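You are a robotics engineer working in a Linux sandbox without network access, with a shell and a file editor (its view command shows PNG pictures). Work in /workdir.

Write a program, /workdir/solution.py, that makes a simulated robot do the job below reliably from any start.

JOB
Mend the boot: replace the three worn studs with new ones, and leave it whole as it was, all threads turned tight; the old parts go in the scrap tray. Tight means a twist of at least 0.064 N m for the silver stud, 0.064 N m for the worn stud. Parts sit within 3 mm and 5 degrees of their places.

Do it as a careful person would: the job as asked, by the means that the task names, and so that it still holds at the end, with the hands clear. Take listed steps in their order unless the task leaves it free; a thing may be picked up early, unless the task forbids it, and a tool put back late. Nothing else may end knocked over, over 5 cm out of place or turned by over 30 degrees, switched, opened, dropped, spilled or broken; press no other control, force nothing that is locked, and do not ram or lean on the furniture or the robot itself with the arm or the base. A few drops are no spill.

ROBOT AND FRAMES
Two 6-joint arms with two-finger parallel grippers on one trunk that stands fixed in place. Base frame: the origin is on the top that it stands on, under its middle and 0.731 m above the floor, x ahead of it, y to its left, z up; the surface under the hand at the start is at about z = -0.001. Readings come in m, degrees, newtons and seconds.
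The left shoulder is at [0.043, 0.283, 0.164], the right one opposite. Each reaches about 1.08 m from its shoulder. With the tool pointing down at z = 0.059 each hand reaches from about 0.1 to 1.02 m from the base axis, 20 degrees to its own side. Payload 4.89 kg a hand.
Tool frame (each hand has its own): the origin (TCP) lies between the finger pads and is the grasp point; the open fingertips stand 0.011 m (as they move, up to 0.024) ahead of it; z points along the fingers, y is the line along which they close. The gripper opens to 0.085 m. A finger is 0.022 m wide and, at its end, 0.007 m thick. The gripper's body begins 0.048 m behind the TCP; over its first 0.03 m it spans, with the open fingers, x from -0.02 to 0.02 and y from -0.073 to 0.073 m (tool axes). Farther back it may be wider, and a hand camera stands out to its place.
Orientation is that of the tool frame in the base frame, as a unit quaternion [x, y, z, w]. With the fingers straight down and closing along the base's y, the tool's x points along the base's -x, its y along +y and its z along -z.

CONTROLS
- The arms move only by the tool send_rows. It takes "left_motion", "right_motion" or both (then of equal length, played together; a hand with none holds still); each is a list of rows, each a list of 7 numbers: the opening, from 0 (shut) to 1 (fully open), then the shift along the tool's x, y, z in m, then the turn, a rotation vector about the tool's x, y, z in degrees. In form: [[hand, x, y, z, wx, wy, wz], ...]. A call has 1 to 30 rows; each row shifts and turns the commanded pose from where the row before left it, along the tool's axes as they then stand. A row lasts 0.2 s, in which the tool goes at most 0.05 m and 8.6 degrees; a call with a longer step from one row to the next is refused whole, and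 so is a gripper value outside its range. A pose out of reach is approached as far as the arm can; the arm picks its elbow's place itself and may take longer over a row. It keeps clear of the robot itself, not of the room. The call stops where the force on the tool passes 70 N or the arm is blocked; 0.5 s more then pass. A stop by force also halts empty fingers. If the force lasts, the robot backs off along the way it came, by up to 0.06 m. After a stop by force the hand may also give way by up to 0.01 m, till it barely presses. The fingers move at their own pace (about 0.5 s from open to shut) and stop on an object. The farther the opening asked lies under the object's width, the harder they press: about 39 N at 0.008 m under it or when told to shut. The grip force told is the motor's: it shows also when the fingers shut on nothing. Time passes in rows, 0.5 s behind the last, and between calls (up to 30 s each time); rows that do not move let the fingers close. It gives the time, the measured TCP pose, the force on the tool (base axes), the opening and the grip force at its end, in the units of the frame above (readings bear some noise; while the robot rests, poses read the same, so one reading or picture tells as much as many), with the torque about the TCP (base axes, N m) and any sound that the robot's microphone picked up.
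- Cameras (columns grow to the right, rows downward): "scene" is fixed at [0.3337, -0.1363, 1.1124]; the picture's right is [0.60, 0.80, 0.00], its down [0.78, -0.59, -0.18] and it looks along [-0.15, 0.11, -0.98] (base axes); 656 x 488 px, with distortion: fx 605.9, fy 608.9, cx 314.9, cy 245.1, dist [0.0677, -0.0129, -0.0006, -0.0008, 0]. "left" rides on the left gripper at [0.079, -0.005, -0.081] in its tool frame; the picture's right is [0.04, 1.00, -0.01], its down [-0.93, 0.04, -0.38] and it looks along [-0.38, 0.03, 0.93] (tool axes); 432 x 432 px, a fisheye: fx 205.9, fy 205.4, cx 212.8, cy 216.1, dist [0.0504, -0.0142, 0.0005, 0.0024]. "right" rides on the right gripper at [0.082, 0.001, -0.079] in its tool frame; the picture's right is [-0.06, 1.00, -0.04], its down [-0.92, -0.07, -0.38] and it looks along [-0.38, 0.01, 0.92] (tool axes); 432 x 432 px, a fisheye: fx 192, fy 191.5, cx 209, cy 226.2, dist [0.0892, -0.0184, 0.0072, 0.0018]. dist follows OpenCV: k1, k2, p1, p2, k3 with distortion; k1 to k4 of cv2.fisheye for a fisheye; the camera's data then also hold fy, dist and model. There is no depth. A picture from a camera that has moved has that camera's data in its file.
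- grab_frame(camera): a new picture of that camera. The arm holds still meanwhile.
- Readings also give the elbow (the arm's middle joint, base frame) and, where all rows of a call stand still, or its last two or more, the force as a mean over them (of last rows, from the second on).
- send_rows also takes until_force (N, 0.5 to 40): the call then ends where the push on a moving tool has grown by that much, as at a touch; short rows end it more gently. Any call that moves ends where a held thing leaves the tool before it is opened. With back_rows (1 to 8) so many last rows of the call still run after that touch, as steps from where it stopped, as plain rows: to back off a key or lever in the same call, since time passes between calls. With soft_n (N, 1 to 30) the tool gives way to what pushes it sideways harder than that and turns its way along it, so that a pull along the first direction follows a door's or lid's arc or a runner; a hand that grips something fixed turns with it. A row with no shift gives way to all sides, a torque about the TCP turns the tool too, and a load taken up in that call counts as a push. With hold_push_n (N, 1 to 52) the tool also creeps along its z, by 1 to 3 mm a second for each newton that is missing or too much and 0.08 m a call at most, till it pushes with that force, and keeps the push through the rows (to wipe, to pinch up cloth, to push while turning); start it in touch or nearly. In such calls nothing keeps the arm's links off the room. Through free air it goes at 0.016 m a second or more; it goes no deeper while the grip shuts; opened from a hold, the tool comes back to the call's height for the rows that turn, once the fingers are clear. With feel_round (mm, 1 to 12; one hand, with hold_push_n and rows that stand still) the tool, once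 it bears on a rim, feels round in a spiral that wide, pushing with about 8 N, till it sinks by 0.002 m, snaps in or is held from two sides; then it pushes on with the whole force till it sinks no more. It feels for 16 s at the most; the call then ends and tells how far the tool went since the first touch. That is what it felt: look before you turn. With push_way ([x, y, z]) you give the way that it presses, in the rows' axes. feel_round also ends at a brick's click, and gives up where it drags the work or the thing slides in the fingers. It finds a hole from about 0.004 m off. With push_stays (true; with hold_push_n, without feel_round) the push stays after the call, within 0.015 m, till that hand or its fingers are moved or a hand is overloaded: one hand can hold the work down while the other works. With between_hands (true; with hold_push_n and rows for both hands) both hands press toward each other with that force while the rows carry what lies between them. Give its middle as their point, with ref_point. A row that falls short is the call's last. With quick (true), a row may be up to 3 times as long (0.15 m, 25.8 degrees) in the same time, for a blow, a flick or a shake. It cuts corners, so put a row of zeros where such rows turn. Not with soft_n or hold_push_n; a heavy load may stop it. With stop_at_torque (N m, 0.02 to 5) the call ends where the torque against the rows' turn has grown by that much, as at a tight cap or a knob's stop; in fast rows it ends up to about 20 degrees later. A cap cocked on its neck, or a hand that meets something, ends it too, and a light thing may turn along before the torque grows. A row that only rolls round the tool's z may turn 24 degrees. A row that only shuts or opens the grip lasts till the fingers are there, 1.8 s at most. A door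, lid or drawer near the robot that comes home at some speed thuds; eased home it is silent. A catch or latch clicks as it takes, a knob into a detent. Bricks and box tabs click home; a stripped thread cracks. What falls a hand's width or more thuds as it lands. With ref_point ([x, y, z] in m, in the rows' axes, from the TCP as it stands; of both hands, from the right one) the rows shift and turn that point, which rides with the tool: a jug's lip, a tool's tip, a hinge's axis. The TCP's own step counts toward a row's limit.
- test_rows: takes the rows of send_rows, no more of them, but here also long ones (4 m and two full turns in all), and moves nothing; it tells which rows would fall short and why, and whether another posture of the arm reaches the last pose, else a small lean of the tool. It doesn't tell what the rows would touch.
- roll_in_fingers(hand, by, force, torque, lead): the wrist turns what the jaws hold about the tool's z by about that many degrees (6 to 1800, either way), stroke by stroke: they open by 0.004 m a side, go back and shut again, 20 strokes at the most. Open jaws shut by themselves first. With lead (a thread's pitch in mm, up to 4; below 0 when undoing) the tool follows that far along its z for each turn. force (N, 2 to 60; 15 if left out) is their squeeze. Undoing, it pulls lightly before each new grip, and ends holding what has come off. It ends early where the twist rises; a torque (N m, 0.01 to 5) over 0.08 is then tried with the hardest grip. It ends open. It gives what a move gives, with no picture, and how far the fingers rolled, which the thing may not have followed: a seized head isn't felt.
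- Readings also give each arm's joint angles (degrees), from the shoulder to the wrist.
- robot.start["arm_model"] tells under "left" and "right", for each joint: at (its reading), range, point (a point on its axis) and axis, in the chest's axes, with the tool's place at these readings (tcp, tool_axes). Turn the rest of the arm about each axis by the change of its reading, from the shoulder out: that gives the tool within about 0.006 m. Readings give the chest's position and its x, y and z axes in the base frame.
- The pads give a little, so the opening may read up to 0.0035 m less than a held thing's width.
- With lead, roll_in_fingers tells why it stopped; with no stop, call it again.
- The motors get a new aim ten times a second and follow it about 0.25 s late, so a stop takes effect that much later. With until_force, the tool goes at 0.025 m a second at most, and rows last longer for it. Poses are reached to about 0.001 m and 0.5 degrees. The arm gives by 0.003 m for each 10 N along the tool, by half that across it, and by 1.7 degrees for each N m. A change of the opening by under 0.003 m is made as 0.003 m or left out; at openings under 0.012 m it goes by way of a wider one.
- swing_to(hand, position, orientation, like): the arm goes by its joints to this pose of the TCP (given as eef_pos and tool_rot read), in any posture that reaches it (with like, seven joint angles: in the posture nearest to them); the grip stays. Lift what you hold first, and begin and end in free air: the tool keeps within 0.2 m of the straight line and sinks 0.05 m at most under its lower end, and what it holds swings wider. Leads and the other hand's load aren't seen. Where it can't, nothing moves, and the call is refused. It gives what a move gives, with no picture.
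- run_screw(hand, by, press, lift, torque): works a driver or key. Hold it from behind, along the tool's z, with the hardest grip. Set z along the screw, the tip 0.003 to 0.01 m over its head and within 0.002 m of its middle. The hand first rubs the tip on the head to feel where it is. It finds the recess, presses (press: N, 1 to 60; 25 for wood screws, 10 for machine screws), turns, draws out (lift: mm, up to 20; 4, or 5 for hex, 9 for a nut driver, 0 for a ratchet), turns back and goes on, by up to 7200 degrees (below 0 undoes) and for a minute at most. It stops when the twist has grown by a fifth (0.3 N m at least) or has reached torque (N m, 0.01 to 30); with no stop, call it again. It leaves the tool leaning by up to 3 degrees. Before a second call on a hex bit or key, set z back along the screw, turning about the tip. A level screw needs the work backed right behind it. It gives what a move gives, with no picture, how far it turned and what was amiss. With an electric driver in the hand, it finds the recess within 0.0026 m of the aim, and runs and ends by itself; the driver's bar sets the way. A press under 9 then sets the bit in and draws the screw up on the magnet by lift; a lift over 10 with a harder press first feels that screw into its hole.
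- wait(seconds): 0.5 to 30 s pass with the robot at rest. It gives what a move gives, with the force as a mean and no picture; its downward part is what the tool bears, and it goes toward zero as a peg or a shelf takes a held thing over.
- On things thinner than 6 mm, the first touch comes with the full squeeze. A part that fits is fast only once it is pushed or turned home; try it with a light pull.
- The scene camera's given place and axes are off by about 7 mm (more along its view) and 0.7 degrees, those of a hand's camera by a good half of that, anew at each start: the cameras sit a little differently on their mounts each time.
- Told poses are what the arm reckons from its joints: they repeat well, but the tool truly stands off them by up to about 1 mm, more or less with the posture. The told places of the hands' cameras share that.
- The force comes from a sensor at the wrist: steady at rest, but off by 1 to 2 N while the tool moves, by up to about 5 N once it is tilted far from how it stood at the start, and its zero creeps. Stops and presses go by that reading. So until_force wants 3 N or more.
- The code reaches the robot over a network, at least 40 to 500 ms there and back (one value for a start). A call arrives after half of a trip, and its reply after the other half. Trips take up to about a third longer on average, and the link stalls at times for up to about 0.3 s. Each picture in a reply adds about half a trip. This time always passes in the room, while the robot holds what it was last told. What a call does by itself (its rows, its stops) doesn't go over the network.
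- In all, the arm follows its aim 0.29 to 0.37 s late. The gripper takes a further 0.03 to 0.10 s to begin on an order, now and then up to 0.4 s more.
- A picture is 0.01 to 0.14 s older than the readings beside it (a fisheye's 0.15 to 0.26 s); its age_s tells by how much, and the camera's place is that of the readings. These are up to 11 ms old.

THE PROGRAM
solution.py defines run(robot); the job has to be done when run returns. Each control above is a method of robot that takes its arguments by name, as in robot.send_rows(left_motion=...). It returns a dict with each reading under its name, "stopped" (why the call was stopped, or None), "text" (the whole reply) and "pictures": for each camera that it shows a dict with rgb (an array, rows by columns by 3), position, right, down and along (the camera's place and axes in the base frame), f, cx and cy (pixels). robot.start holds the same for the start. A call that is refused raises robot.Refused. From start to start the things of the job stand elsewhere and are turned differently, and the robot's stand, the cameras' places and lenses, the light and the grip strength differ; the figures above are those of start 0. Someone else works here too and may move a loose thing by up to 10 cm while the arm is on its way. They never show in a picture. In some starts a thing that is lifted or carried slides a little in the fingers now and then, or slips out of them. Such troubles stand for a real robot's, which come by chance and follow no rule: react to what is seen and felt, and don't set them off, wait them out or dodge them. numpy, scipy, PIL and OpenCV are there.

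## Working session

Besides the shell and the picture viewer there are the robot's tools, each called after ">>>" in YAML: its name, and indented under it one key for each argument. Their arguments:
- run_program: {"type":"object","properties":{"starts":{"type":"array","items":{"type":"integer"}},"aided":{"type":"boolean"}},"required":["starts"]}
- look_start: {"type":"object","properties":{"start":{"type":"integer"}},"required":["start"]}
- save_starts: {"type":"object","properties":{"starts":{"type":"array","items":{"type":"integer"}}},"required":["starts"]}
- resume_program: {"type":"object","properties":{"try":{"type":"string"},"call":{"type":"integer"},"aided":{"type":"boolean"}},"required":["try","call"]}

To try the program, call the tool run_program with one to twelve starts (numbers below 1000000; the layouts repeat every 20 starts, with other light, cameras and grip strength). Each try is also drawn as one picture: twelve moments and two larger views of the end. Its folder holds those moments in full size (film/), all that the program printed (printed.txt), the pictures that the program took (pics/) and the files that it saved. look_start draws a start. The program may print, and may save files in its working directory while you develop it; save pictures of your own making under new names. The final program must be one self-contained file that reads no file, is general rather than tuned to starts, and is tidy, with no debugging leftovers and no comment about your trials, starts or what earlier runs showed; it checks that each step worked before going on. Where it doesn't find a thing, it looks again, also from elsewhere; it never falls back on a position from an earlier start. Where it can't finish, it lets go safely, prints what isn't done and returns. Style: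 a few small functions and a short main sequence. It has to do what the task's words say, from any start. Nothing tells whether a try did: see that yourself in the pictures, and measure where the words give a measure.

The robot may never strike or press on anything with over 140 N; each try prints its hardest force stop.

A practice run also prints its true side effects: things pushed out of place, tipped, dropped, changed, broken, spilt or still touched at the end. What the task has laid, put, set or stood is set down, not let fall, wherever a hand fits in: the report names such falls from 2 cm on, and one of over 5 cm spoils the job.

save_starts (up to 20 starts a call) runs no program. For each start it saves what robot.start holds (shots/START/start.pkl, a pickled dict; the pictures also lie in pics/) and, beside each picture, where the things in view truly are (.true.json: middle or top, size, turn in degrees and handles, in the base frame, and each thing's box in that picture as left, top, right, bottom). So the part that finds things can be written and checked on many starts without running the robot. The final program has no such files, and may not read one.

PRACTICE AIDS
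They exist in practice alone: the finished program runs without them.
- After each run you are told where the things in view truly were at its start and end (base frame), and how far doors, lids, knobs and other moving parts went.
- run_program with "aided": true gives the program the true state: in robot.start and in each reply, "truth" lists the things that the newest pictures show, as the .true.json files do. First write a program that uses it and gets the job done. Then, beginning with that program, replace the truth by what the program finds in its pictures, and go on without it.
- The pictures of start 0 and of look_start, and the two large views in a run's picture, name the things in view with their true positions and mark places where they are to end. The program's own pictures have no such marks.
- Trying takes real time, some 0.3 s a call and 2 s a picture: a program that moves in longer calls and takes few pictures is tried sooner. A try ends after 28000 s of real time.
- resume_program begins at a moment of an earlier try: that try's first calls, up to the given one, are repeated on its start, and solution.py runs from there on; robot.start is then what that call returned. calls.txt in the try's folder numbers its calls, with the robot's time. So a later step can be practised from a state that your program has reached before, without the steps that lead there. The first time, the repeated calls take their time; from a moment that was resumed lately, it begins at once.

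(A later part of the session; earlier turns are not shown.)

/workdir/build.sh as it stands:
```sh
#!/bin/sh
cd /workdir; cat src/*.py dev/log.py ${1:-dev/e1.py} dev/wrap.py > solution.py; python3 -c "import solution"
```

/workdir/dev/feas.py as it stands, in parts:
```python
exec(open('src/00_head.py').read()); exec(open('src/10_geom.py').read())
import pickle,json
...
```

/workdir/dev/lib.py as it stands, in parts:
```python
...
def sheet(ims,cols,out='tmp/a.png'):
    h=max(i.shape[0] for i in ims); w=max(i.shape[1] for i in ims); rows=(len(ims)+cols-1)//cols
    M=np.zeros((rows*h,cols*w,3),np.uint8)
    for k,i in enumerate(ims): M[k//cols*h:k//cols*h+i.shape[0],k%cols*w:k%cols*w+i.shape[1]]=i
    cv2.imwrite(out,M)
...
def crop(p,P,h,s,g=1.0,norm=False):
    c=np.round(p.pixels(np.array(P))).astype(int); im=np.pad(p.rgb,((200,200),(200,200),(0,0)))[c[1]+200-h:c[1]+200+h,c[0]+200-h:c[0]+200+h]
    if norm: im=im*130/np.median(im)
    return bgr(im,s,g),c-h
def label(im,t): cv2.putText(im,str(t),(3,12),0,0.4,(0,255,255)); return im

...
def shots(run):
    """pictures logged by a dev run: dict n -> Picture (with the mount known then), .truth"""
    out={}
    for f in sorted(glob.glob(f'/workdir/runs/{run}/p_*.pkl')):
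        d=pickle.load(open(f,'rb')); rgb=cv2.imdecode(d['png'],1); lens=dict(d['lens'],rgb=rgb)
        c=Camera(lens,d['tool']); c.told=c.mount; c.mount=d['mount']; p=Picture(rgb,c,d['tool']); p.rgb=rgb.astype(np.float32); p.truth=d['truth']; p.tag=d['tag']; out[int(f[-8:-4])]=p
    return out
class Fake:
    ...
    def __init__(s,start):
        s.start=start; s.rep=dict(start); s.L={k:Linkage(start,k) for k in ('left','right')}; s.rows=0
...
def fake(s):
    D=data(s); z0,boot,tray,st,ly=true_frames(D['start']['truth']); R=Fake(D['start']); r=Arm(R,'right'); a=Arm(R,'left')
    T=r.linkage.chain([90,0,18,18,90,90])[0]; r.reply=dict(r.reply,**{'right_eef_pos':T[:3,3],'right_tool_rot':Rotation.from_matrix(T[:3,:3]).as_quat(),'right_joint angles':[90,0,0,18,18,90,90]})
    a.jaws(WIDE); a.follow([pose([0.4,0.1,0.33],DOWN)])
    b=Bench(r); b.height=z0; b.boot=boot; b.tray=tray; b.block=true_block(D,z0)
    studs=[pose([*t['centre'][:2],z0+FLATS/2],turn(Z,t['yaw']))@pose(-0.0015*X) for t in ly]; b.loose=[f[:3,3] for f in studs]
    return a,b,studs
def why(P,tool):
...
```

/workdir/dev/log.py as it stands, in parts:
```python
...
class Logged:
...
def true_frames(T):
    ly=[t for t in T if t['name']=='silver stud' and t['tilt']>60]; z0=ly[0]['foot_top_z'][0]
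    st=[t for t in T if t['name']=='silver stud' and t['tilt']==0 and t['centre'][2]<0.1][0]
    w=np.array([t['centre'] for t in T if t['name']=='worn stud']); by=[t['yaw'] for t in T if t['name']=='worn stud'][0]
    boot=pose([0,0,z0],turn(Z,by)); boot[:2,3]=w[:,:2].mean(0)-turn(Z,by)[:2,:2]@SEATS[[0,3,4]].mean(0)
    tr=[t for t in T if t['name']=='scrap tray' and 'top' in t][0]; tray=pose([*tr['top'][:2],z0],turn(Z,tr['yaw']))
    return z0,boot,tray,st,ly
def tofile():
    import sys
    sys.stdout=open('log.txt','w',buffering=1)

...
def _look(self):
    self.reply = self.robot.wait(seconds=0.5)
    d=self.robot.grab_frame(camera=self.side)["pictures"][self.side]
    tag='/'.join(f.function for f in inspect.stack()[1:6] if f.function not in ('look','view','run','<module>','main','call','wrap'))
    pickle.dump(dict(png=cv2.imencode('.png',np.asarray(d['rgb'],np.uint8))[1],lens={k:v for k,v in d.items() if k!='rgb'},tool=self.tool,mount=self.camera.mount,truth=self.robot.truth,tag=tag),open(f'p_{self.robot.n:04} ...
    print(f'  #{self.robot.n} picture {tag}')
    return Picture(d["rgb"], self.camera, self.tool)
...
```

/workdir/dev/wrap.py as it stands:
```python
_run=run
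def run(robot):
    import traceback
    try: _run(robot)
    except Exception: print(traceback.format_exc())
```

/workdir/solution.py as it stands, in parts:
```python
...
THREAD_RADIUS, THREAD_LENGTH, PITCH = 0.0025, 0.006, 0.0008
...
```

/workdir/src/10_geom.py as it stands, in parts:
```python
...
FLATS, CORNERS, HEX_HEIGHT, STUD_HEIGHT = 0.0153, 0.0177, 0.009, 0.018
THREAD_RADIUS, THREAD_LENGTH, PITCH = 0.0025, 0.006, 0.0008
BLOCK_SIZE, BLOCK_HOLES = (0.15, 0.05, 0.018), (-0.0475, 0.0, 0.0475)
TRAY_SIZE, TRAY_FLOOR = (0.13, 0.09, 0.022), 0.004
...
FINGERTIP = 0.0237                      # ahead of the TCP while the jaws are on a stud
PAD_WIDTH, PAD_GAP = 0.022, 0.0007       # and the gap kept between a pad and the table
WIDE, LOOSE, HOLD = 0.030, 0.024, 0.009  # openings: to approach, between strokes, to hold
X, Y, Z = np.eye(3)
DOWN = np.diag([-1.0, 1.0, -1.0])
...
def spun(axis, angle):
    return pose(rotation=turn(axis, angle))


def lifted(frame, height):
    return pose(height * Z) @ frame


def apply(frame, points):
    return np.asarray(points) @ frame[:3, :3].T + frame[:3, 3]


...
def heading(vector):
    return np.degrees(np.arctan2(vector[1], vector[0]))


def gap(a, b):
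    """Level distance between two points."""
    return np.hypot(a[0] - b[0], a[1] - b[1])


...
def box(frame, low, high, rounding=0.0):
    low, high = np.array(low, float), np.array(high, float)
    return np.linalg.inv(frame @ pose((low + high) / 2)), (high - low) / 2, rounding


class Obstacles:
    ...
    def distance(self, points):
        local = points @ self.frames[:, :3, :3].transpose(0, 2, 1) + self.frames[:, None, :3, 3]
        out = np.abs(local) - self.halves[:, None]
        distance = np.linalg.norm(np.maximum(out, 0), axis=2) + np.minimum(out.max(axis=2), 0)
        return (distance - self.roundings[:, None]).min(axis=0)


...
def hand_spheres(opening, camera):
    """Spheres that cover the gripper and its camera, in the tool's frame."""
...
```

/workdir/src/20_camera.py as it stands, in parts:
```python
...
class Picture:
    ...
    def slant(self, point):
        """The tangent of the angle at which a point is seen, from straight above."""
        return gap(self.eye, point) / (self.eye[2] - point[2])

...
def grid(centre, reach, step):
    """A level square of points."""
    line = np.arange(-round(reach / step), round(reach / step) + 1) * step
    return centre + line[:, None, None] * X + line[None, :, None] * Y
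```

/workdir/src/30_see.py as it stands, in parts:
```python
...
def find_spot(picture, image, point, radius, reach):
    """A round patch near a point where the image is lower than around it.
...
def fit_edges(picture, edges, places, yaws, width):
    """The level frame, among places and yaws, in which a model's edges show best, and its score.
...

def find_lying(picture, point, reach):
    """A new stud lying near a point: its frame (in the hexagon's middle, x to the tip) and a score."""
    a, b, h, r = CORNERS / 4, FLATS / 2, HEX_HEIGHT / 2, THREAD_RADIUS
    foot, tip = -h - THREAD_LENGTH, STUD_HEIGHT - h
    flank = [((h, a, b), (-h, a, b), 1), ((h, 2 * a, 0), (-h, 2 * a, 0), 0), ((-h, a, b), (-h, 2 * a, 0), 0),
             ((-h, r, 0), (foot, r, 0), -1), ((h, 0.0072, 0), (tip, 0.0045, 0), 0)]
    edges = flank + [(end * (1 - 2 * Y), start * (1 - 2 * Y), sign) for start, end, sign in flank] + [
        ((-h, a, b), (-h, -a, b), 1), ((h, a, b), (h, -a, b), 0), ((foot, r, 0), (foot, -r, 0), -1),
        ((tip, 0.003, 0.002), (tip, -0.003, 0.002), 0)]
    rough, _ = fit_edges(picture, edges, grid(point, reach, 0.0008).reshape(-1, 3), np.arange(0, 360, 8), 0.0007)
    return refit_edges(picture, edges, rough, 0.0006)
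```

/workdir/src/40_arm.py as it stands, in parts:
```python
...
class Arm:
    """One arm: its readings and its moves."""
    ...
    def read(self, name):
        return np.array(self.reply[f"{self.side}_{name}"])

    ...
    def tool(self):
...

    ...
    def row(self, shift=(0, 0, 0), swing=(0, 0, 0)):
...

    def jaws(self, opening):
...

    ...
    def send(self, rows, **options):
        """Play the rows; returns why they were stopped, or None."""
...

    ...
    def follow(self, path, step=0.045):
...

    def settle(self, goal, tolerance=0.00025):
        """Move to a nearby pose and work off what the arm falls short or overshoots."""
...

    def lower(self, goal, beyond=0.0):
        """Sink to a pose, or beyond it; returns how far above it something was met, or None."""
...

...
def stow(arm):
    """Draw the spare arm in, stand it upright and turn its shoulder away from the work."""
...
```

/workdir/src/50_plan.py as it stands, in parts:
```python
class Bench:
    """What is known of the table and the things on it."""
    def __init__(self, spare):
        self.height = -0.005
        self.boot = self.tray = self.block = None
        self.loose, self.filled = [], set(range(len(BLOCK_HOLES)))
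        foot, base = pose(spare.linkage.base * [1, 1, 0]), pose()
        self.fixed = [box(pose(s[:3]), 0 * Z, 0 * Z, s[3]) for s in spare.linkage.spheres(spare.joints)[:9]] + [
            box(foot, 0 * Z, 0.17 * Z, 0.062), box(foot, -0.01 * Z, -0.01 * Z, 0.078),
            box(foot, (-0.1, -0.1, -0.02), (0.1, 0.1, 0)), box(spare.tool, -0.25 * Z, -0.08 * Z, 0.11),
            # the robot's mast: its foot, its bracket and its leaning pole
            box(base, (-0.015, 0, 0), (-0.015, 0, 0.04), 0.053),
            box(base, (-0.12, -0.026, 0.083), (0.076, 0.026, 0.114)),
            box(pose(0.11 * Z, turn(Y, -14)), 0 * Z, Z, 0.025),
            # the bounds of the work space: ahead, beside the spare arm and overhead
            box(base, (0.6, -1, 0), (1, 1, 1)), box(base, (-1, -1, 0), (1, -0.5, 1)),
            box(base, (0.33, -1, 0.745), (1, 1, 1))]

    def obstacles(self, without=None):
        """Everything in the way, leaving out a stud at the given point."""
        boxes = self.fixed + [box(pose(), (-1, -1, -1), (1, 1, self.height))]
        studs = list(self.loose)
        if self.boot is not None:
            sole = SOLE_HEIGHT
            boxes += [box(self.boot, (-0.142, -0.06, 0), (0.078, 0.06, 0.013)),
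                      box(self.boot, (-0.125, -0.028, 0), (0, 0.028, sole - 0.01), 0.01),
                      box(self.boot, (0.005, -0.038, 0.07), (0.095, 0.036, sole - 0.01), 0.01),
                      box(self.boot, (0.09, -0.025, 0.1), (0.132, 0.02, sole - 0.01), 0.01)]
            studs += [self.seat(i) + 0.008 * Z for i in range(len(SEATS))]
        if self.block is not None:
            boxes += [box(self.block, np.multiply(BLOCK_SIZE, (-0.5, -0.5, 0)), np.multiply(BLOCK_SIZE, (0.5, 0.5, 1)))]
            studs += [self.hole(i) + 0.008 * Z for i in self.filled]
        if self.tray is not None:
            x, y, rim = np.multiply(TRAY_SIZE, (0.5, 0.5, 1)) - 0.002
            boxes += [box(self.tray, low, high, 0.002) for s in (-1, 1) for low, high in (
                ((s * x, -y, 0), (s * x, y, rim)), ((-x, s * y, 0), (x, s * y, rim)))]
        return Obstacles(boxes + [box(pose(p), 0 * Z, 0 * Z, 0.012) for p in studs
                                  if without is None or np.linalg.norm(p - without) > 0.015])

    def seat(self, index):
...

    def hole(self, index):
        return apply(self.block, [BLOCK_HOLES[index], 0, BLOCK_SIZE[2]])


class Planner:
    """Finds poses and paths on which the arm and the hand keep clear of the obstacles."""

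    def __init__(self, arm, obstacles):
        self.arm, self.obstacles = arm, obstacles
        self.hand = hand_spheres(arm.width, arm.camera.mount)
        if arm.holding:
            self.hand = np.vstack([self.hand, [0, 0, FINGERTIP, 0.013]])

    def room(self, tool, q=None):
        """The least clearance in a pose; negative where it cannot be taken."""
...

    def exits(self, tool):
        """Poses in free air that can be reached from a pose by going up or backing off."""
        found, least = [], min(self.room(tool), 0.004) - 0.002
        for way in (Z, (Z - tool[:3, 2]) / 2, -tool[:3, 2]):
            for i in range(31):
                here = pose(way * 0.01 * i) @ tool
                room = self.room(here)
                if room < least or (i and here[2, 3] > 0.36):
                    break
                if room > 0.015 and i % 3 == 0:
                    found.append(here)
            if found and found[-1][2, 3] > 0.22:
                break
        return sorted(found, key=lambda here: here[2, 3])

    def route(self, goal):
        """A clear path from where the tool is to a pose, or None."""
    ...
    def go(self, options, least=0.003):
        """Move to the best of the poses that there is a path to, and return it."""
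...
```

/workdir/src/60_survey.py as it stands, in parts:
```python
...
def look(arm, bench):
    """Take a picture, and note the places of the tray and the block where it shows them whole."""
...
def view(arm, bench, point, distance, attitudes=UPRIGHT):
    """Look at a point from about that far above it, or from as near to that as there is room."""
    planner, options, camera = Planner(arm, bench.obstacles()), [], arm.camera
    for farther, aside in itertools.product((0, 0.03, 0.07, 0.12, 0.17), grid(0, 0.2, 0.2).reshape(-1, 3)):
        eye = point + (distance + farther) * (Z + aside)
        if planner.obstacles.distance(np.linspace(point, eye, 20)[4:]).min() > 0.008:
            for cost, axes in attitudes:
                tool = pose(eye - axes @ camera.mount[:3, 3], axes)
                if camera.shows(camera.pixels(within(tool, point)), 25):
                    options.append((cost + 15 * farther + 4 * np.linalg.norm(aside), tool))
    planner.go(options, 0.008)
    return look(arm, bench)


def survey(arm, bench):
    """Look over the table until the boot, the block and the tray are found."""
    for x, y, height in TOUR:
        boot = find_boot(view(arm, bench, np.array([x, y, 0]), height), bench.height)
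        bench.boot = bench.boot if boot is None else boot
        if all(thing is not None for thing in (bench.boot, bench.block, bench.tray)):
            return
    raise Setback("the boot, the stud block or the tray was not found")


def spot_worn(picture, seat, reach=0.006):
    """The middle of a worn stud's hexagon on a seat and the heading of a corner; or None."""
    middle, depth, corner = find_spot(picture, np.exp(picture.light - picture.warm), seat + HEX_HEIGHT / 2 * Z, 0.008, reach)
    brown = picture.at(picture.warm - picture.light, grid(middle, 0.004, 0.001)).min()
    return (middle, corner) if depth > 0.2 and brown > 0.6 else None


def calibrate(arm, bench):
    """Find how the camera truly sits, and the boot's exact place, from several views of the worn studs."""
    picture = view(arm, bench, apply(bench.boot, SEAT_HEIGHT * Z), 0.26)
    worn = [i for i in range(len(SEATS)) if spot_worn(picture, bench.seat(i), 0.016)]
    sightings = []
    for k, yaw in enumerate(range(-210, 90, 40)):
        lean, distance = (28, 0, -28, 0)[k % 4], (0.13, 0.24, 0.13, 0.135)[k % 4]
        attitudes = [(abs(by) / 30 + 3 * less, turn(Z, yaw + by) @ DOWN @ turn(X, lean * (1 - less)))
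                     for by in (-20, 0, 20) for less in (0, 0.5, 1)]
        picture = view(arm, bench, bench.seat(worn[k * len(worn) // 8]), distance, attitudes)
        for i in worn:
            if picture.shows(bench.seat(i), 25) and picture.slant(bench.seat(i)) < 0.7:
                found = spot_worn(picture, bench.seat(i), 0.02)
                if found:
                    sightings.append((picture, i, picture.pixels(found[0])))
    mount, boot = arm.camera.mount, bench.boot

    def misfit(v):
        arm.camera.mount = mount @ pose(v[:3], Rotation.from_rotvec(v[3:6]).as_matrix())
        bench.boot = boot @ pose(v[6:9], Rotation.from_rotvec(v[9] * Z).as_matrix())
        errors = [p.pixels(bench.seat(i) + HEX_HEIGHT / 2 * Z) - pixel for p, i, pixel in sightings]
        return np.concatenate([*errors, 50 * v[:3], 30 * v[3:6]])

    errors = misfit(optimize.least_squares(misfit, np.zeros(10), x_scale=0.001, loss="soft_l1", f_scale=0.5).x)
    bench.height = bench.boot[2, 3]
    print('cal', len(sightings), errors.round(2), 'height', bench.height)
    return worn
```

View /workdir/tmp/a.png

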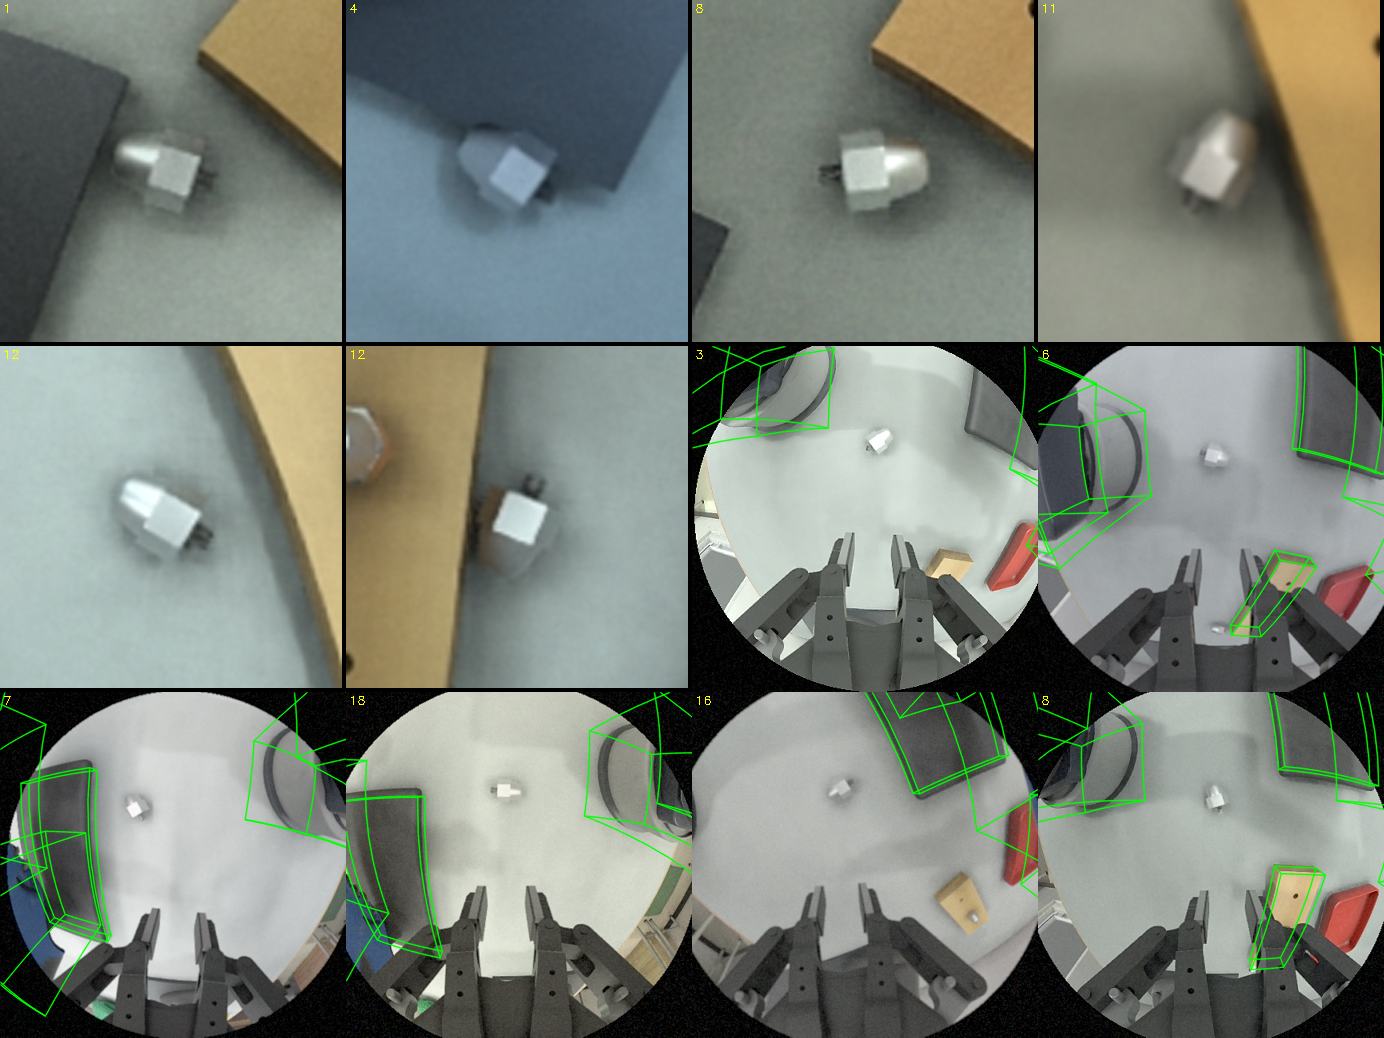

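```bash
cd /workdir && cat > src/70_handle.py <<'E'
# ---------------------------------------------------------------- handling loose studs

def side_grip(stud, tilt, ahead):
    """The tool across a lying stud, leaning towards the frame's x, with the pads' lowest corner
    just above the ground and that far ahead of the frame's origin."""
    axes = turn(Y, tilt) @ turn(Z, 180) @ DOWN
    corner = axes @ [np.copysign(PAD_WIDTH / 2, tilt), 0, FINGERTIP]
    return stud @ pose([ahead, 0, PAD_GAP - FLATS / 2] - corner, axes)


def carrying_grips(stud):
    """(cost, pose, opening) of grips by which a lying stud can be carried, best by its sides."""
    grips = []
    for yaw, tilt in itertools.product(range(0, 360, 15), (-45, -30, -15, 0, 15, 30)):
        across = STUD_OUTLINE @ turn(Z, yaw)[:2, 1]
        frame = stud @ spun(Z, yaw) @ pose((across.max() + across.min()) / 2 * Y)
        for aside in (0,) if yaw % 90 or tilt else (0, -0.007, 0.007):
            cost = abs(tilt) / 40 + bool(yaw % 180) / 2 + bool(yaw % 90) + bool(aside) / 2
            ahead = np.copysign(PAD_WIDTH / 2 * (1 - abs(tilt) / 45), tilt) + aside
            grips.append((cost, side_grip(frame, tilt, ahead), np.ptp(across) + 0.005))
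    return grips


def in_hole(bench, index, hold):
    """Tool poses that have a held stud upright in a hole of the block."""
    return [pose(bench.hole(index) + HEX_HEIGHT / 2 * Z, turn(Z, yaw) @ turn(Y, -90)) @ hold
            for yaw in range(0, 360, 10)]


def standing_holds(arm, bench):
    """(cost, the tool in the stud's frame) of the grips that can stand a lying stud in a free hole.

    They take the hexagon's front half at a slant, which leaves the thread free.
    """
    holds, planner = [], Planner(arm, bench, LOOSE)
    for cost, tilt in ((0, 30), (0.3, 25), (0.6, 60)):
        ahead = (FLATS / 2 - PAD_GAP) / np.tan(np.radians(tilt)) - 0.0005
        hold = side_grip(pose(), tilt, ahead) @ spun(Z, 180 * (tilt > 45))
        if any(planner.can_land(tool, 0.005) for i in bench.free_holes() for tool in in_hole(bench, i, hold)):
            holds.append((cost, hold))
    return holds


def open_places(arm, bench, hold):
    """Tool poses that lay a held stud on the open table, where it can be taken at a slant."""
    planner, holds = Planner(arm, bench, WIDE), standing_holds(arm, bench)
    spots = grid(np.array([0.28, -0.05, bench.height + FLATS / 2]), 0.3, 0.03).reshape(-1, 3)
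    spots = spots[(planner.obstacles.distance(spots + 0.04 * Z) > 0.047) & (spots[:, 0] > 0.05)]
    found = []
    for spot in sorted(spots, key=lambda spot: gap(spot, arm.tool[:3, 3])):
        for stud in (pose(spot, turn(Z, yaw)) for yaw in range(0, 360, 30)):
            costs = [cost for cost, next_hold in holds if planner.can_land(stud @ next_hold, 0.012)]
            if costs and planner.can_land(stud @ hold, 0.012):
                found.append((min(costs), stud @ hold))
        if len(found) > 12:
            break
    return found


E
python3 - <<'E'
s=open('src/10_geom.py').read()
s=s.replace("BLOCK_SIZE, BLOCK_HOLES","STUD_OUTLINE = np.array([[x, s * y] for x, y in ((-10.5, 2.5), (-4.5, 8.85), (4.5, 8.85), (13.5, 4.2))\n                         for s in (-1, 1)]) / 1000\nBLOCK_SIZE, BLOCK_HOLES",1)
s=s.replace("X, Y, Z = np.eye(3)","HOVER = 0.025                            # the height from which the hand sinks gently\nX, Y, Z = np.eye(3)")
open('src/10_geom.py','w').write(s)
s=open('src/50_plan.py').read()
s=s.replace('''    def __init__(self, arm, obstacles):
        self.arm, self.obstacles = arm, obstacles
        self.hand = hand_spheres(arm.width, arm.camera.mount)
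        if arm.holding:
            self.hand = np.vstack([self.hand, [0, 0, FINGERTIP, 0.013]])
''','''    def __init__(self, arm, bench, opening, target=None):
        self.arm, self.obstacles = arm, bench.obstacles(target)
        self.hand = hand_spheres(opening, arm.camera.mount)
''')
s=s.replace('''    def exits(self''','''    def can_land(self, tool, least=0.0015):
        """Whether the hand can sink from above to a pose just over the ground."""
        return all(self.room(lifted(tool, height)) > least for height in (least + 0.002, HOVER))

    def exits(self''')
s=s.replace("self.height = -0.005","self.height, self.wall = -0.005, pose(0.6 * X)").replace("box(base, (0.6, -1, 0), (1, 1, 1)), ","").replace('''(1, -0.5, 1)),
            box(base, (0.33, -1, 0.745), (1, 1, 1))]''','''(1, -0.5, 1))]''').replace("# the bounds of the work space: ahead, beside the spare arm and overhead","# all that lies beyond the spare arm")
s=s.replace("boxes = self.fixed + [box(pose(), (-1, -1, -1), (1, 1, self.height))]","""boxes = self.fixed + [box(pose(), (-1, -1, -1), (1, 1, self.height)), box(self.wall, (0, -1, 0), (1, 1, 1)),
                              box(self.wall, (-0.28, -1, 0.745), (1, 1, 1))]""")
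s=s.replace('''    def hole(self, index):''','''    def free_holes(self):
        return [i for i in range(len(BLOCK_HOLES)) if i not in self.filled]

    def hole(self, index):''')
open('src/50_plan.py','w').write(s)
s=open('src/60_survey.py').read().replace("Planner(arm, bench.obstacles())","Planner(arm, bench, arm.width)"); open('src/60_survey.py','w').write(s)
s=open('src/30_see.py').read()
s=s.replace('''def find_lying(''','''def find_wall(picture, table):
    """A frame on the wall behind the table, from the dark crease at its foot; or None."""
    edges = [((0.01 * s, -0.3 * s, 0), (0.01 * s, 0.3 * s, 0), -1) for s in (-1, 1)]
    wall, score = fit_edges(picture, edges, np.linspace([0.5, 0, table], [0.85, 0, table], 120), np.arange(-15, 15, 0.5), 0.01)
    return wall @ pose(-0.015 * X) if score > 0.6 else None


def find_lying(''')
open('src/30_see.py','w').write(s)
s=open('dev/lib.py').read().replace("b=Bench(r); b.height=z0;","b=Bench(r); b.wall=pose((boot[0,3]+0.40)*X); b.height=z0;"); open('dev/lib.py','w').write(s)
E
cat > tmp/t.py <<'E'
exec(open('dev/lib.py').read()); import time
for s in range(20):
    a,b,studs=fake(s); out=f'{s:2}'; b.filled=set(); t=time.time()
    H=standing_holds(a,b); out+=' holds '+str([c for c,h in H])
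    for F in studs:
        P=Planner(a,b,LOOSE,F[:3,3])
        out+=' | '+''.join('-+'[int(P.can_land(F@h) and P.route(lifted(F@h,HOVER)) is not None)] for c,h in H)
        if '+' not in out[-3:]:
            G=sorted([(c,g,o) for c,g,o in carrying_grips(F) if Planner(a,b,o,F[:3,3]).can_land(g)],key=lambda x:x[0])
            R=next((x for x in G if P.route(lifted(x[1],HOVER)) is not None),None)
            out+=' carry %2d'%len(G)
            if R: out+=' cost %.1f'%R[0]; a.follow([lifted(R[1],0.03)]); O=open_places(a,b,np.linalg.inv(F)@R[1]); out+=f' places {len(O)} {O[0][1][:2,3].round(2)}'
    print(out,'%.0fs'%(time.time()-t))
for s in (0,4,10,16,18,11):
    P=shots(f'016_start{s}'); edges = [((0.01 * s, -0.3 * s, 0), (0.01 * s, 0.3 * s, 0), -1) for s in (-1, 1)]
    print(s,[(lambda w:(round(w[0][0,3],3),round(heading(w[0][:3,0])),round(float(w[1]),2)))(fit_edges(p, edges, np.linspace([0.5, 0, 0], [0.85, 0, 0], 120), np.arange(-15, 15, 0.5), 0.01)) for p in np.array(list(P.values()))[[0,4,5]]])
E
python3 tmp/t.py | sed 's/np.float64//g'
```

```text
 0 holds [0.3] | - carry 112 cost 0.0 places 13 [ 0.16 -0.29] | + 0s
 1 holds [0.3] | + | - carry  0 0s
 2 holds [0.3] | + | + 0s
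 3 holds [0.3] | - carry 20 cost 0.9 places 15 [ 0.07 -0.14] | + 0s
 4 holds [0.3] | - carry  2 cost 2.2 places 13 [ 0.2  -0.26] | - carry 64 cost 0.0 places 14 [ 0.16 -0.23] 1s
 5 holds [0.3] | - carry 66 cost 0.4 places 17 [ 0.22 -0.35] | + 0s
 6 holds [0.3] | - carry  4 cost 1.9 places 14 [ 0.1  -0.05] | - carry 53 cost 0.0 places 17 [ 0.13 -0.29] 1s
 7 holds [0.3] | - carry  3 cost 1.5 places 13 [0.13 0.13] | + 0s
 8 holds [0.3] | - carry 23 cost 0.5 places 15 [ 0.13 -0.11] | - carry 26 cost 0.5 places 19 [ 0.23 -0.32] 1s
 9 holds [0.3] | - carry 98 cost 0.0 places 15 [ 0.19 -0.32] | + 0s
10 holds [0.3] | + | - carry 32 cost 0.0 places 18 [ 0.07 -0.2 ] 0s
11 holds [0.3] | - carry  4 cost 1.5 places 13 [ 0.13 -0.11] | + 0s
12 holds [0.3] | - carry 45 cost 0.5 places 13 [ 0.11 -0.14] | - carry  0 0s
13 holds [0.3] | + | - carry 108 cost 0.0 places 13 [ 0.07 -0.23] 0s
14 holds [0.3] | + | - carry 23 cost 0.4 places 13 [ 0.16 -0.02] 0s
15 holds [0.3] | - carry 92 cost 0.0 places 16 [ 0.07 -0.17] | - carry 102 cost 0.0 places 16 [ 0.1  -0.17] 1s
16 holds [0.3] | - carry 46 cost 0.8 places 15 [ 0.43 -0.09] | - carry 34 cost 0.0 places 15 [ 0.13 -0.11] 1s
17 holds [0.3] | + | + 0s
18 holds [0.3] | + | - carry  9 cost 1.5 places 13 [0.13 0.13] 0s
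19 holds [0.3] | + | - carry 114 cost 0.0 places 18 [ 0.19 -0.2 ] 0s
0 [((0.515), 2, 0.05), ((0.712), 2, 0.36), ((0.515), -4, 0.04)]
4 [((0.506), -12, 0.07), ((0.7), 3, 0.55), ((0.656), -8, 0.17)]
10 [((0.532), 6, 0.08), ((0.6), -2, 0.54), ((0.582), -6, 0.31)]
16 [((0.524), -6, 0.09), ((0.706), -2, 0.51), ((0.691), -3, 0.12)]
18 [((0.5), -2, 0.07), ((0.688), -7, 0.41), ((0.538), 7, 0.07)]
11 [((0.5), 3, 0.06), ((0.662), -4, 0.41), ((0.544), -8, 0.05)]
```

```bash
cd /workdir && python3 - <<'E'
s=open('src/70_handle.py').read()
s=s.replace('"""Tool poses that have a held stud upright in a hole of the block."""','"""Tool poses that have a held stud upright, its thread\'s end at the mouth of a hole in the block."""').replace("bench.hole(index) + HEX_HEIGHT / 2 * Z","bench.hole(index) + (HEX_HEIGHT / 2 + THREAD_LENGTH) * Z").replace("in_hole","at_hole")
open('src/70_handle.py','w').write(s)
s=open('src/30_see.py').read()
a=s.index("    edges = [((0.01 * s, -0.3"); b=s.index("def find_lying(")
s=s[:a]+'''    edges = [((0.01 * s, -0.1 * s, 0), (0.01 * s, 0.1 * s, 0), -1) for s in (-1, 1)]
    places = np.linspace([0.55, picture.eye[1], table], [0.85, picture.eye[1], table], 100)
    wall, score = fit_edges(picture, edges, places, np.arange(-12, 13), 0.01)
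    print('wall',wall[:2,3],heading(wall[:3,0]),score)
    return wall @ pose(-0.015 * X) if score > 0.5 else None


'''+s[b:]
open('src/30_see.py','w').write(s)
E
cat > tmp/t2.py <<'E'
exec(open('dev/lib.py').read()); import time
a,b,studs=fake(12); b.filled=set(); F=studs[1]; print(F,b.boot[:3,3])
R=sorted([(-min(Planner(a,b,o,F[:3,3]).room(lifted(g,h)) for h in (0.0035,HOVER)),c,round(heading(g[:3,0])),why(Planner(a,b,o,F[:3,3]),lifted(g,0.0035)),why(Planner(a,b,o,F[:3,3]),lifted(g,HOVER))) for c,g,o in carrying_grips(F)])
for r in R[:8]: print(r)
for r in R:
    if r[1]==1.0 and 'hand[ 0.   ' in r[3]: print(r)
E
python3 tmp/t2.py | sed 's/np.float64//g' | head -20; python3 tmp/t.py | head -20
```

```text
[[-0.3256  0.9455  0.      0.2255]
 [-0.9455 -0.3256  0.     -0.1916]
 [ 0.      0.      1.      0.0016]
 [ 0.      0.      0.      1.    ]] [ 0.2623  0.0795 -0.006 ]
((-0.0005090949635576294), 1.0, -19, '1mm hand[-0.    0.02  0.01] vs [0.075 0.025 0.009]', '9mm hand[-0.01  0.02  0.02] vs [0.075 0.025 0.009]')
((-0.0005090949635576294), 1.0, 161, '1mm hand[ 0.   -0.02  0.01] vs [0.075 0.025 0.009]', '9mm hand[ 0.01 -0.02  0.02] vs [0.075 0.025 0.009]')
((0.00040905363411998), 1.5, -4, '-0mm hand[-0.   -0.02  0.01] vs [0.075 0.025 0.009]', '8mm hand[-0.01 -0.02  0.02] vs [0.075 0.025 0.009]')
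((0.00040905363412000687), 1.5, 176, '-0mm hand[ 0.   -0.02  0.01] vs [0.075 0.025 0.009]', '8mm hand[ 0.01 -0.02  0.02] vs [0.075 0.025 0.009]')
((0.0005723668082340686), 1.875, 176, '-1mm hand[ 0.   -0.02  0.01] vs [0.075 0.025 0.009]', '10mm hand[ 0.01 -0.02  0.02] vs [0.075 0.025 0.009]')
((0.0005723668082340694), 1.875, -4, '-1mm hand[-0.   -0.02  0.01] vs [0.075 0.025 0.009]', '10mm hand[-0.01 -0.02  0.02] vs [0.075 0.025 0.009]')
((0.001245996147043617), 2.25, -4, '-1mm hand[-0.    0.02  0.01] vs [0.075 0.025 0.009]', '11mm hand[-0.01  0.02  0.02] vs [0.075 0.025 0.009]')
((0.0012459961470436404), 2.25, 176, '-1mm hand[ 0.   -0.02  0.01] vs [0.075 0.025 0.009]', '11mm hand[ 0.01 -0.02  0.02] vs [0.075 0.025 0.009]')
((-0.0005090949635576294), 1.0, 161, '1mm hand[ 0.   -0.02  0.01] vs [0.075 0.025 0.009]', '9mm hand[ 0.01 -0.02  0.02] vs [0.075 0.025 0.009]')
 0 holds [0, 0.3, 0.6] | --- carry 112 cost 0.0 places 13 [ 0.16 -0.29] | ++- 0s
 1 holds [0, 0.3, 0.6] | ++- | --- carry  0 0s
 2 holds [0, 0.3, 0.6] | ++- | +++ 0s
 3 holds [0, 0.3, 0.6] | --- carry 20 cost 0.9 places 15 [ 0.07 -0.14] | +++ 1s
 4 holds [0, 0.3, 0.6] | --- carry  2 cost 2.2 places 13 [ 0.2  -0.26] | --- carry 64 cost 0.0 places 15 [ 0.16 -0.23] 1s
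 5 holds [0, 0.3, 0.6] | --- carry 66 cost 0.4 places 17 [ 0.22 -0.35] | ++- 0s
 6 holds [0, 0.3, 0.6] | --- carry  4 cost 1.9 places 15 [ 0.1  -0.05] | --- carry 53 cost 0.0 places 18 [ 0.13 -0.29] 1s
 7 holds [0, 0.3, 0.6] | --- carry  3 cost 1.5 places 13 [0.13 0.13] | -+- 1s
 8 holds [0, 0.3, 0.6] | --- carry 23 cost 0.5 places 13 [ 0.13 -0.11] | --- carry 26 cost 0.5 places 19 [ 0.23 -0.32] 0s
 9 holds [0, 0.3, 0.6] | --- carry 98 cost 0.0 places 15 [ 0.19 -0.32] | ++- 0s
10 holds [0, 0.3, 0.6] | +++ | --- carry 32 cost 0.0 places 14 [ 0.07 -0.2 ] 1s
11 holds [0, 0.3, 0.6] | --- carry  4 cost 1.5 places 16 [ 0.13 -0.11] | +++ 0s
12 holds [0, 0.3, 0.6] | --- carry 45 cost 0.5 places 14 [ 0.11 -0.14] | --- carry  0 0s
13 holds [0, 0.3, 0.6] | -+- | --- carry 108 cost 0.0 places 13 [ 0.07 -0.23] 0s
14 holds [0, 0.3, 0.6] | +++ | --- carry 23 cost 0.4 places 13 [ 0.16 -0.02] 1s
15 holds [0, 0.3, 0.6] | --- carry 92 cost 0.0 places 17 [ 0.07 -0.17] | --- carry 102 cost 0.0 places 17 [ 0.1  -0.17] 1s
16 holds [0, 0.3, 0.6] | --- carry 46 cost 0.8 places 15 [ 0.43 -0.09] | --- carry 34 cost 0.0 places 16 [ 0.13 -0.11] 1s
17 holds [0, 0.3, 0.6] | -+- | +++ 0s
18 holds [0, 0.3, 0.6] | ++- | --- carry  9 cost 1.5 places 13 [0.13 0.13] 1s
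19 holds [0, 0.3, 0.6] | ++- | --- carry 114 cost 0.0 places 18 [ 0.19 -0.2 ] 0s
```

```bash
cd /workdir && python3 - <<'E'
s=open('src/60_survey.py').read()
s=s.replace('''        if all(thing is not None for thing in (bench.boot, bench.block, bench.tray)):
            return
''','''        if all(thing is not None for thing in (bench.boot, bench.block, bench.tray)):
            picture = view(arm, bench, np.array([0.42, -0.1, 0]), 0.36, [(0, turn(Z, -90) @ DOWN)])
            wall = find_wall(picture, bench.height)
            bench.wall = bench.wall if wall is None else wall
            return
''')
s=s.replace("seat + HEX_HEIGHT / 2 * Z, 0.008","seat + MIDDLE * Z, 0.008").replace("bench.seat(i) + HEX_HEIGHT / 2 * Z","bench.seat(i) + MIDDLE * Z").replace("len(sightings), errors.round(2),","len(sightings), np.std(errors).round(2),")
open('src/60_survey.py','w').write(s)
s=open('src/10_geom.py').read()
s=s.replace("THREAD_RADIUS, T","MIDDLE = 0.0056                          # the height of a standing stud's outline\nTHREAD_RADIUS, T",1)
open('src/10_geom.py','w').write(s)
E
cat > dev/e1.py <<'E'
def near(robot,p,name='stud'):
    return min((t for t in robot.truth if t['name'].endswith(name) and 'centre' in t),key=lambda t:np.linalg.norm(np.array(t['centre'])-p))
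def brief(t): return t['centre'],t['yaw'],t['tilt']
def run(robot):
    robot=Logged(robot,False); tofile()
    z0,boot,tray,st,ly=true_frames(robot.truth)
    r=Arm(robot,'right'); a=Arm(robot,'left')
    a.jaws(WIDE); a.follow([pose([0.4,max(a.tool[1,3],0.1),0.33],DOWN)])
    stow(r); b=Bench(r)
    survey(a,b); worn=calibrate(a,b); print(worn,'boot err',(b.boot-boot)[:3,3],'z0',z0)
    b.loose=[np.array(t['centre']) for t in ly]; b.filled={1}
    robot.verbose=True
    for t in ly:
        p=view(a,b,np.array(t['centre']),0.13); F,sc=find_lying(p,np.array([*t['centre'][:2],b.height+FLATS/2]),0.006)
        P=Planner(a,b,LOOSE,F[:3,3]); H=[(c,F@h) for c,h in standing_holds(a,b) if P.can_land(F@h)]
        if not H: continue
        a.jaws(LOOSE); g=lifted(P.go([(-10*c*(c>0.5),lifted(g,HOVER)) for c,g in H],0.0015),-HOVER); a.settle(lifted(g,0.018))
        print('tilt',np.degrees(np.arccos(-g[2,2])),'touch',a.lower(g,0.004)); a.settle(lifted(a.tool,PAD_GAP)); a.send(a.jaws(0)); hold=np.linalg.inv(F)@a.tool
        print('off',(a.tool-g)[:3,3]); a.follow([lifted(a.tool,HOVER)],0.01); a.look(); print('held',brief(near(robot,a.tool[:3,3])),apply(a.tool@np.linalg.inv(hold),0.0015*X))
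        b.loose=[q for q in b.loose if gap(q,F[:3,3])>0.01]
        view(a,b,b.hole(1),0.2)
        P=Planner(a,b,LOOSE); opts=[(i,T) for i in b.free_holes() for T in at_hole(b,i,hold) if P.can_land(T,0.005)]
        back=lambda T: lifted(T@pose(-0.025*Z),0.008)
        over=P.go([(0,back(T)) for i,T in opts]); i,T=min(opts,key=lambda o:np.abs(back(o[1])-over).max())
        p=a.look(); m,depth,_=find_spot(p,np.exp(p.light),b.hole(i),0.0028,0.006); print('hole',m-b.hole(i),depth)
        T=pose(m-b.hole(i))@T; a.follow([lifted(T,0.008)],0.015); a.settle(lifted(T,0.003))
        h=a.lower(T,0.006); print('met',h)
        if h>-0.0015:
            a.send([a.row()]*3,hold_push_n=4,feel_round=3,push_way=(a.tool[:3,:3].T@-Z).round(4).tolist()); print('after feel',(a.tool-T)[:3,3])
        a.look(); print('before release',brief(near(robot,a.tool[:3,3])),m)
        a.send(a.jaws(LOOSE)); a.follow([lifted(a.tool,HOVER)],0.008); a.look(); print('released',brief(near(robot,m)),brief(near(robot,m,'block'))); b.filled.add(i)
    print('real',time.time()-robot.t0)
E
./build.sh
```

```text
(no output)
```

>>> run_program:
  starts: [2]
  aided: true

```text
start 2: the program ran to its end; ended at 90 s after 52 calls; force stops 0; side effects: none; picture: runs/018_start2/film.png
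truly, at the start (base frame, m): silver stud middle [0.137, -0.179, 0.006], turned 25.0 degrees; silver stud middle [0.272, 0.164, 0.152], turned -91.0 degrees; silver stud middle [0.221, 0.038, 0.152], turned -91.0 degrees; silver stud middle [0.196, -0.208, 0.023], turned -155.0 degrees; silver stud middle [0.257, -0.276, 0.006], turned 9.0 degrees; silver stud middle [0.27, -0.022, 0.152], turned -91.0 degrees; worn stud middle [0.231, 0.164, 0.152], turned -91.0 degrees; worn stud middle [0.279, 0.037, 0.152], turned -91.0 degrees; worn stud middle [0.224, -0.022, 0.152], turned -91.0 degrees; scrap tray top [0.302, -0.155, 0.003], turned -85.0 degrees; rugby boot middle [0.251, 0.066, 0.072], turned -91.0 degrees
truly, at the end (base frame, m): silver stud middle [0.13, -0.186, 0.006], turned 16.0 degrees; silver stud middle [0.272, 0.164, 0.152], turned -91.0 degrees; silver stud middle [0.221, 0.038, 0.152], turned -91.0 degrees; silver stud middle [0.196, -0.208, 0.023], turned -155.0 degrees; silver stud middle [0.257, -0.276, 0.006], turned 9.0 degrees; worn stud middle [0.231, 0.164, 0.152], turned -91.0 degrees; scrap tray top [0.302, -0.155, 0.003], turned -85.0 degrees; stud block middle [0.196, -0.208, 0.008], turned -90.0 degrees; scrap tray middle [0.302, -0.155, 0.01], turned -85.0 degrees; rugby boot middle [0.251, 0.066, 0.072], turned -91.0 degrees
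```

```bash
cd /workdir && grep -v picture runs/018_start2/log.txt | cut -c1-400
```

```text
wall [ 0.6621 -0.0996] -2.0 0.9999811840908868
cal 12 0.24 height -0.001955396824206695
[0, 3, 4] boot err [ 0.0001 -0.0002 -0.001 ] z0 -0.001
  #40 t=69.4/46 l12  p=[0.2069, -0.1367, 0.055] F=[0.6, -0.3, 0.3] Tz=0.01 w=0.0299 gf=0.0 j6=92.1
  #43 t=77.7/51 l30  p=[0.1498, -0.1729, 0.1392] F=[0.4, -0.5, 0.7] Tz=-0.06 w=0.024 gf=0.1 j6=-95.1
  #44 t=79.5/52 l5  p=[0.1485, -0.1738, 0.0502] F=[-0.5, -0.8, 0.8] Tz=-0.05 w=0.024 gf=0.2 j6=-97.5
  #45 t=80.5/52 l1  p=[0.1484, -0.1742, 0.0426] F=[0.2, -0.5, 0.5] Tz=-0.03 w=0.024 gf=0.1 j6=-97.4
  #46 t=81.4/53 l1  p=[0.1485, -0.1742, 0.0425] F=[-0.3, -0.7, 0.8] Tz=-0.03 w=0.024 gf=0.1 j6=-97.3
  #47 t=82.4/53 l1  p=[0.1482, -0.1735, 0.0426] F=[-0.1, -0.9, 0.5] Tz=-0.05 w=0.024 gf=0.0 j6=-97.4
  #48 t=83.3/54 l1  p=[0.1481, -0.1734, 0.0426] F=[-0.4, -0.6, 0.6] Tz=-0.01 w=0.024 gf=0.0 j6=-96.9
  #49 t=86.3/56 l12 {'until_force': 3.5} p=[0.1493, -0.1743, 0.025] F=[-0.6, -0.9, 1.6] Tz=-0.02 w=0.0245 gf=0.1 j6=-97.3 STOP
tilt 25.000000000000004 touch 0.00012710139229039907
  #50 t=87.3/56 l1  p=[0.1493, -0.1741, 0.0259] F=[0.0, -0.5, 1.0] Tz=-0.03 w=0.0245 gf=0.1 j6=-97.3
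  #51 t=88.4/57 l1  p=[0.1511, -0.1758, 0.0317] F=[2.64, -1.09, 10.79] Tz=0.02 w=0.0 gf=26.0 j6=-97.5
off [ 0.0026 -0.002   0.0068]
  #52 t=89.6/58 l3  p=[0.1487, -0.1742, 0.0506] F=[-0.1, -0.4, 0.0] Tz=-0.05 w=0.0 gf=26.6 j6=-97.2 STOP >> stopped in row 3 (left hand): the held thing left the tool; the commanded pose is now the measured one
Traceback (most recent call last):
  File "solution.py", line 800, in run
    try: _run(robot)
         ~~~~^^^^^^^
  File "solution.py", line 783, in run
    print('off',(a.tool-g)[:3,3]); a.follow([lifted(a.tool,HOVER)],0.01); a.look(); print('held',brief(near(robot,a.tool[:3,3])),apply(a.tool@np.linalg.inv(hold),0.0015*X))
                                   ~~~~~~~~^^^^^^^^^^^^^^^^^^^^^^^^^^^^^
  File "solution.py", line 425, in follow
    raise Setback(stop)
<run_path>.Setback: stopped in row 3 (left hand): the held thing left the tool; the commanded pose is now the measured one
```

```bash
cd /workdir && tail -4 runs/018_start2/calls.txt | cut -c1-200; cat >> dev/log.py <<'E'
def near(robot,p,name='stud'):
    return min((t for t in robot.truth if t['name'].endswith(name) and 'centre' in t),key=lambda t:np.linalg.norm(np.array(t['centre'])-p),default=None)
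def brief(t): return t and (t['centre'],t['yaw'],t['tilt'],t['foot_top_z'])
E
sed -i '1,3d' dev/e1.py; cat > dev/e2.py <<'E'
def run(robot):
    robot=Logged(robot,True)
    robot.start=dict(robot.start,pictures=robot.grab_frame(camera='left')['pictures'])
    a=Arm(robot,'left'); print(a.tool, 'corners',apply(a.tool,[[0.011,0,FINGERTIP],[-0.011,0,FINGERTIP]]))
    for w in (0.020,0.0165,0.013,0.009,0):
        a.send(a.jaws(w)); a.look(); print(brief(near(robot,a.tool[:3,3])))
E
./build.sh dev/e2.py
```

```text
49 86.3 s send_rows
50 87.3 s send_rows
51 88.4 s send_rows
52 89.6 s send_rows
```

>>> resume_program:
  try: "018_start2"
  call: 50
  aided: true

```text
start 2: the program ran to its end; ended at 100 s after 16 calls; force stops 0; side effects: stud is still touched; picture: runs/019_start2/film.png
truly, at the start (base frame, m): silver stud middle [0.137, -0.179, 0.006], turned 25.0 degrees; silver stud middle [0.272, 0.164, 0.152], turned -91.0 degrees; silver stud middle [0.221, 0.038, 0.152], turned -91.0 degrees; silver stud middle [0.196, -0.208, 0.023], turned -155.0 degrees; silver stud middle [0.257, -0.276, 0.006], turned 9.0 degrees; silver stud middle [0.27, -0.022, 0.152], turned -91.0 degrees; worn stud middle [0.231, 0.164, 0.152], turned -91.0 degrees; worn stud middle [0.279, 0.037, 0.152], turned -91.0 degrees; worn stud middle [0.224, -0.022, 0.152], turned -91.0 degrees; scrap tray top [0.302, -0.155, 0.003], turned -85.0 degrees; rugby boot middle [0.251, 0.066, 0.072], turned -91.0 degrees
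truly, at the end (base frame, m): silver stud middle [0.137, -0.18, 0.007], turned -62.0 degrees; silver stud middle [0.272, 0.164, 0.152], turned -91.0 degrees; silver stud middle [0.221, 0.038, 0.152], turned -91.0 degrees; silver stud middle [0.196, -0.208, 0.023], turned -155.0 degrees; silver stud middle [0.257, -0.276, 0.006], turned 9.0 degrees; worn stud middle [0.231, 0.164, 0.152], turned -91.0 degrees; stud block middle [0.196, -0.208, 0.008], turned -90.0 degrees; scrap tray middle [0.302, -0.155, 0.01], turned -85.0 degrees; rugby boot middle [0.251, 0.066, 0.072], turned -91.0 degrees
[[ 0.8253  0.4211 -0.3763  0.1492]
 [ 0.3803 -0.907  -0.1809 -0.1742]
 [-0.4175  0.0061 -0.9087  0.0259]
 [ 0.      0.      0.      1.    ]] corners [[ 0.1494 -0.1743 -0.0002]
 [ 0.1312 -0.1827  0.009 ]]
  #2 t=88.6/1 l1  p=[0.1492, -0.1742, 0.026] F=[0.23, -0.59, 0.97] Tz=-0.04 w=0.0204 gf=0.1 j6=-97.3
  #4 picture _run_code/_run_module_as_main
([0.137, -0.179, 0.006], 25.0, 90, [-0.001, 0.014])
  #5 t=90.8/4 l1  p=[0.1492, -0.1743, 0.0261] F=[0.17, -0.79, 1.3] Tz=-0.03 w=0.0163 gf=0.2 j6=-97.3
  #7 picture _run_code/_run_module_as_main
([0.137, -0.18, 0.007], -64.0, 90, [-0.003, 0.017])
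  #8 t=93.4/6 l1  p=[0.1495, -0.1743, 0.0264] F=[0.23, -1.16, 2.34] Tz=-0.06 w=0.0156 gf=17.5 j6=-97.3
  #10 picture _run_code/_run_module_as_main
([0.137, -0.18, 0.007], -62.0, 90, [-0.003, 0.018])
  #11 t=96.3/10 l1  p=[0.1496, -0.1743, 0.0263] F=[0.1, -0.38, 3.57] Tz=-0.05 w=0.0156 gf=22.6 j6=-97.4
  #13 picture _run_code/_run_module_as_main
([0.137, -0.18, 0.007], -62.0, 90, [-0.003, 0.018])
  #14 t=98.5/12 l1  p=[0.1496, -0.1743, 0.0263] F=[0.16, -0.32, 3.57] Tz=-0.04 w=0.0156 gf=36.2 j6=-97.4
  #16 picture _run_code/_run_module_as_main
([0.137, -0.18, 0.007], -62.0, 90, [-0.003, 0.018])
```

```bash
cd /workdir && sed -i "s/'main','call','wrap'/'main','call','wrap','_run','_run_code','_run_module_as_main'/" dev/log.py && cat > dev/tips.py <<'E'
exec(open('dev/lib.py').read())
P=shots(sys.argv[1]); ns=[int(x) for x in sys.argv[2:]] or list(P)
sheet([label(crop(P[n],apply(P[n].tool,[0,0,0.02]),42,4,0.7)[0],f'{n} {P[n].tag}') for n in ns],4)
E
python3 dev/tips.py 019_start2 4 7 10 16
```

```text
(no output)
```

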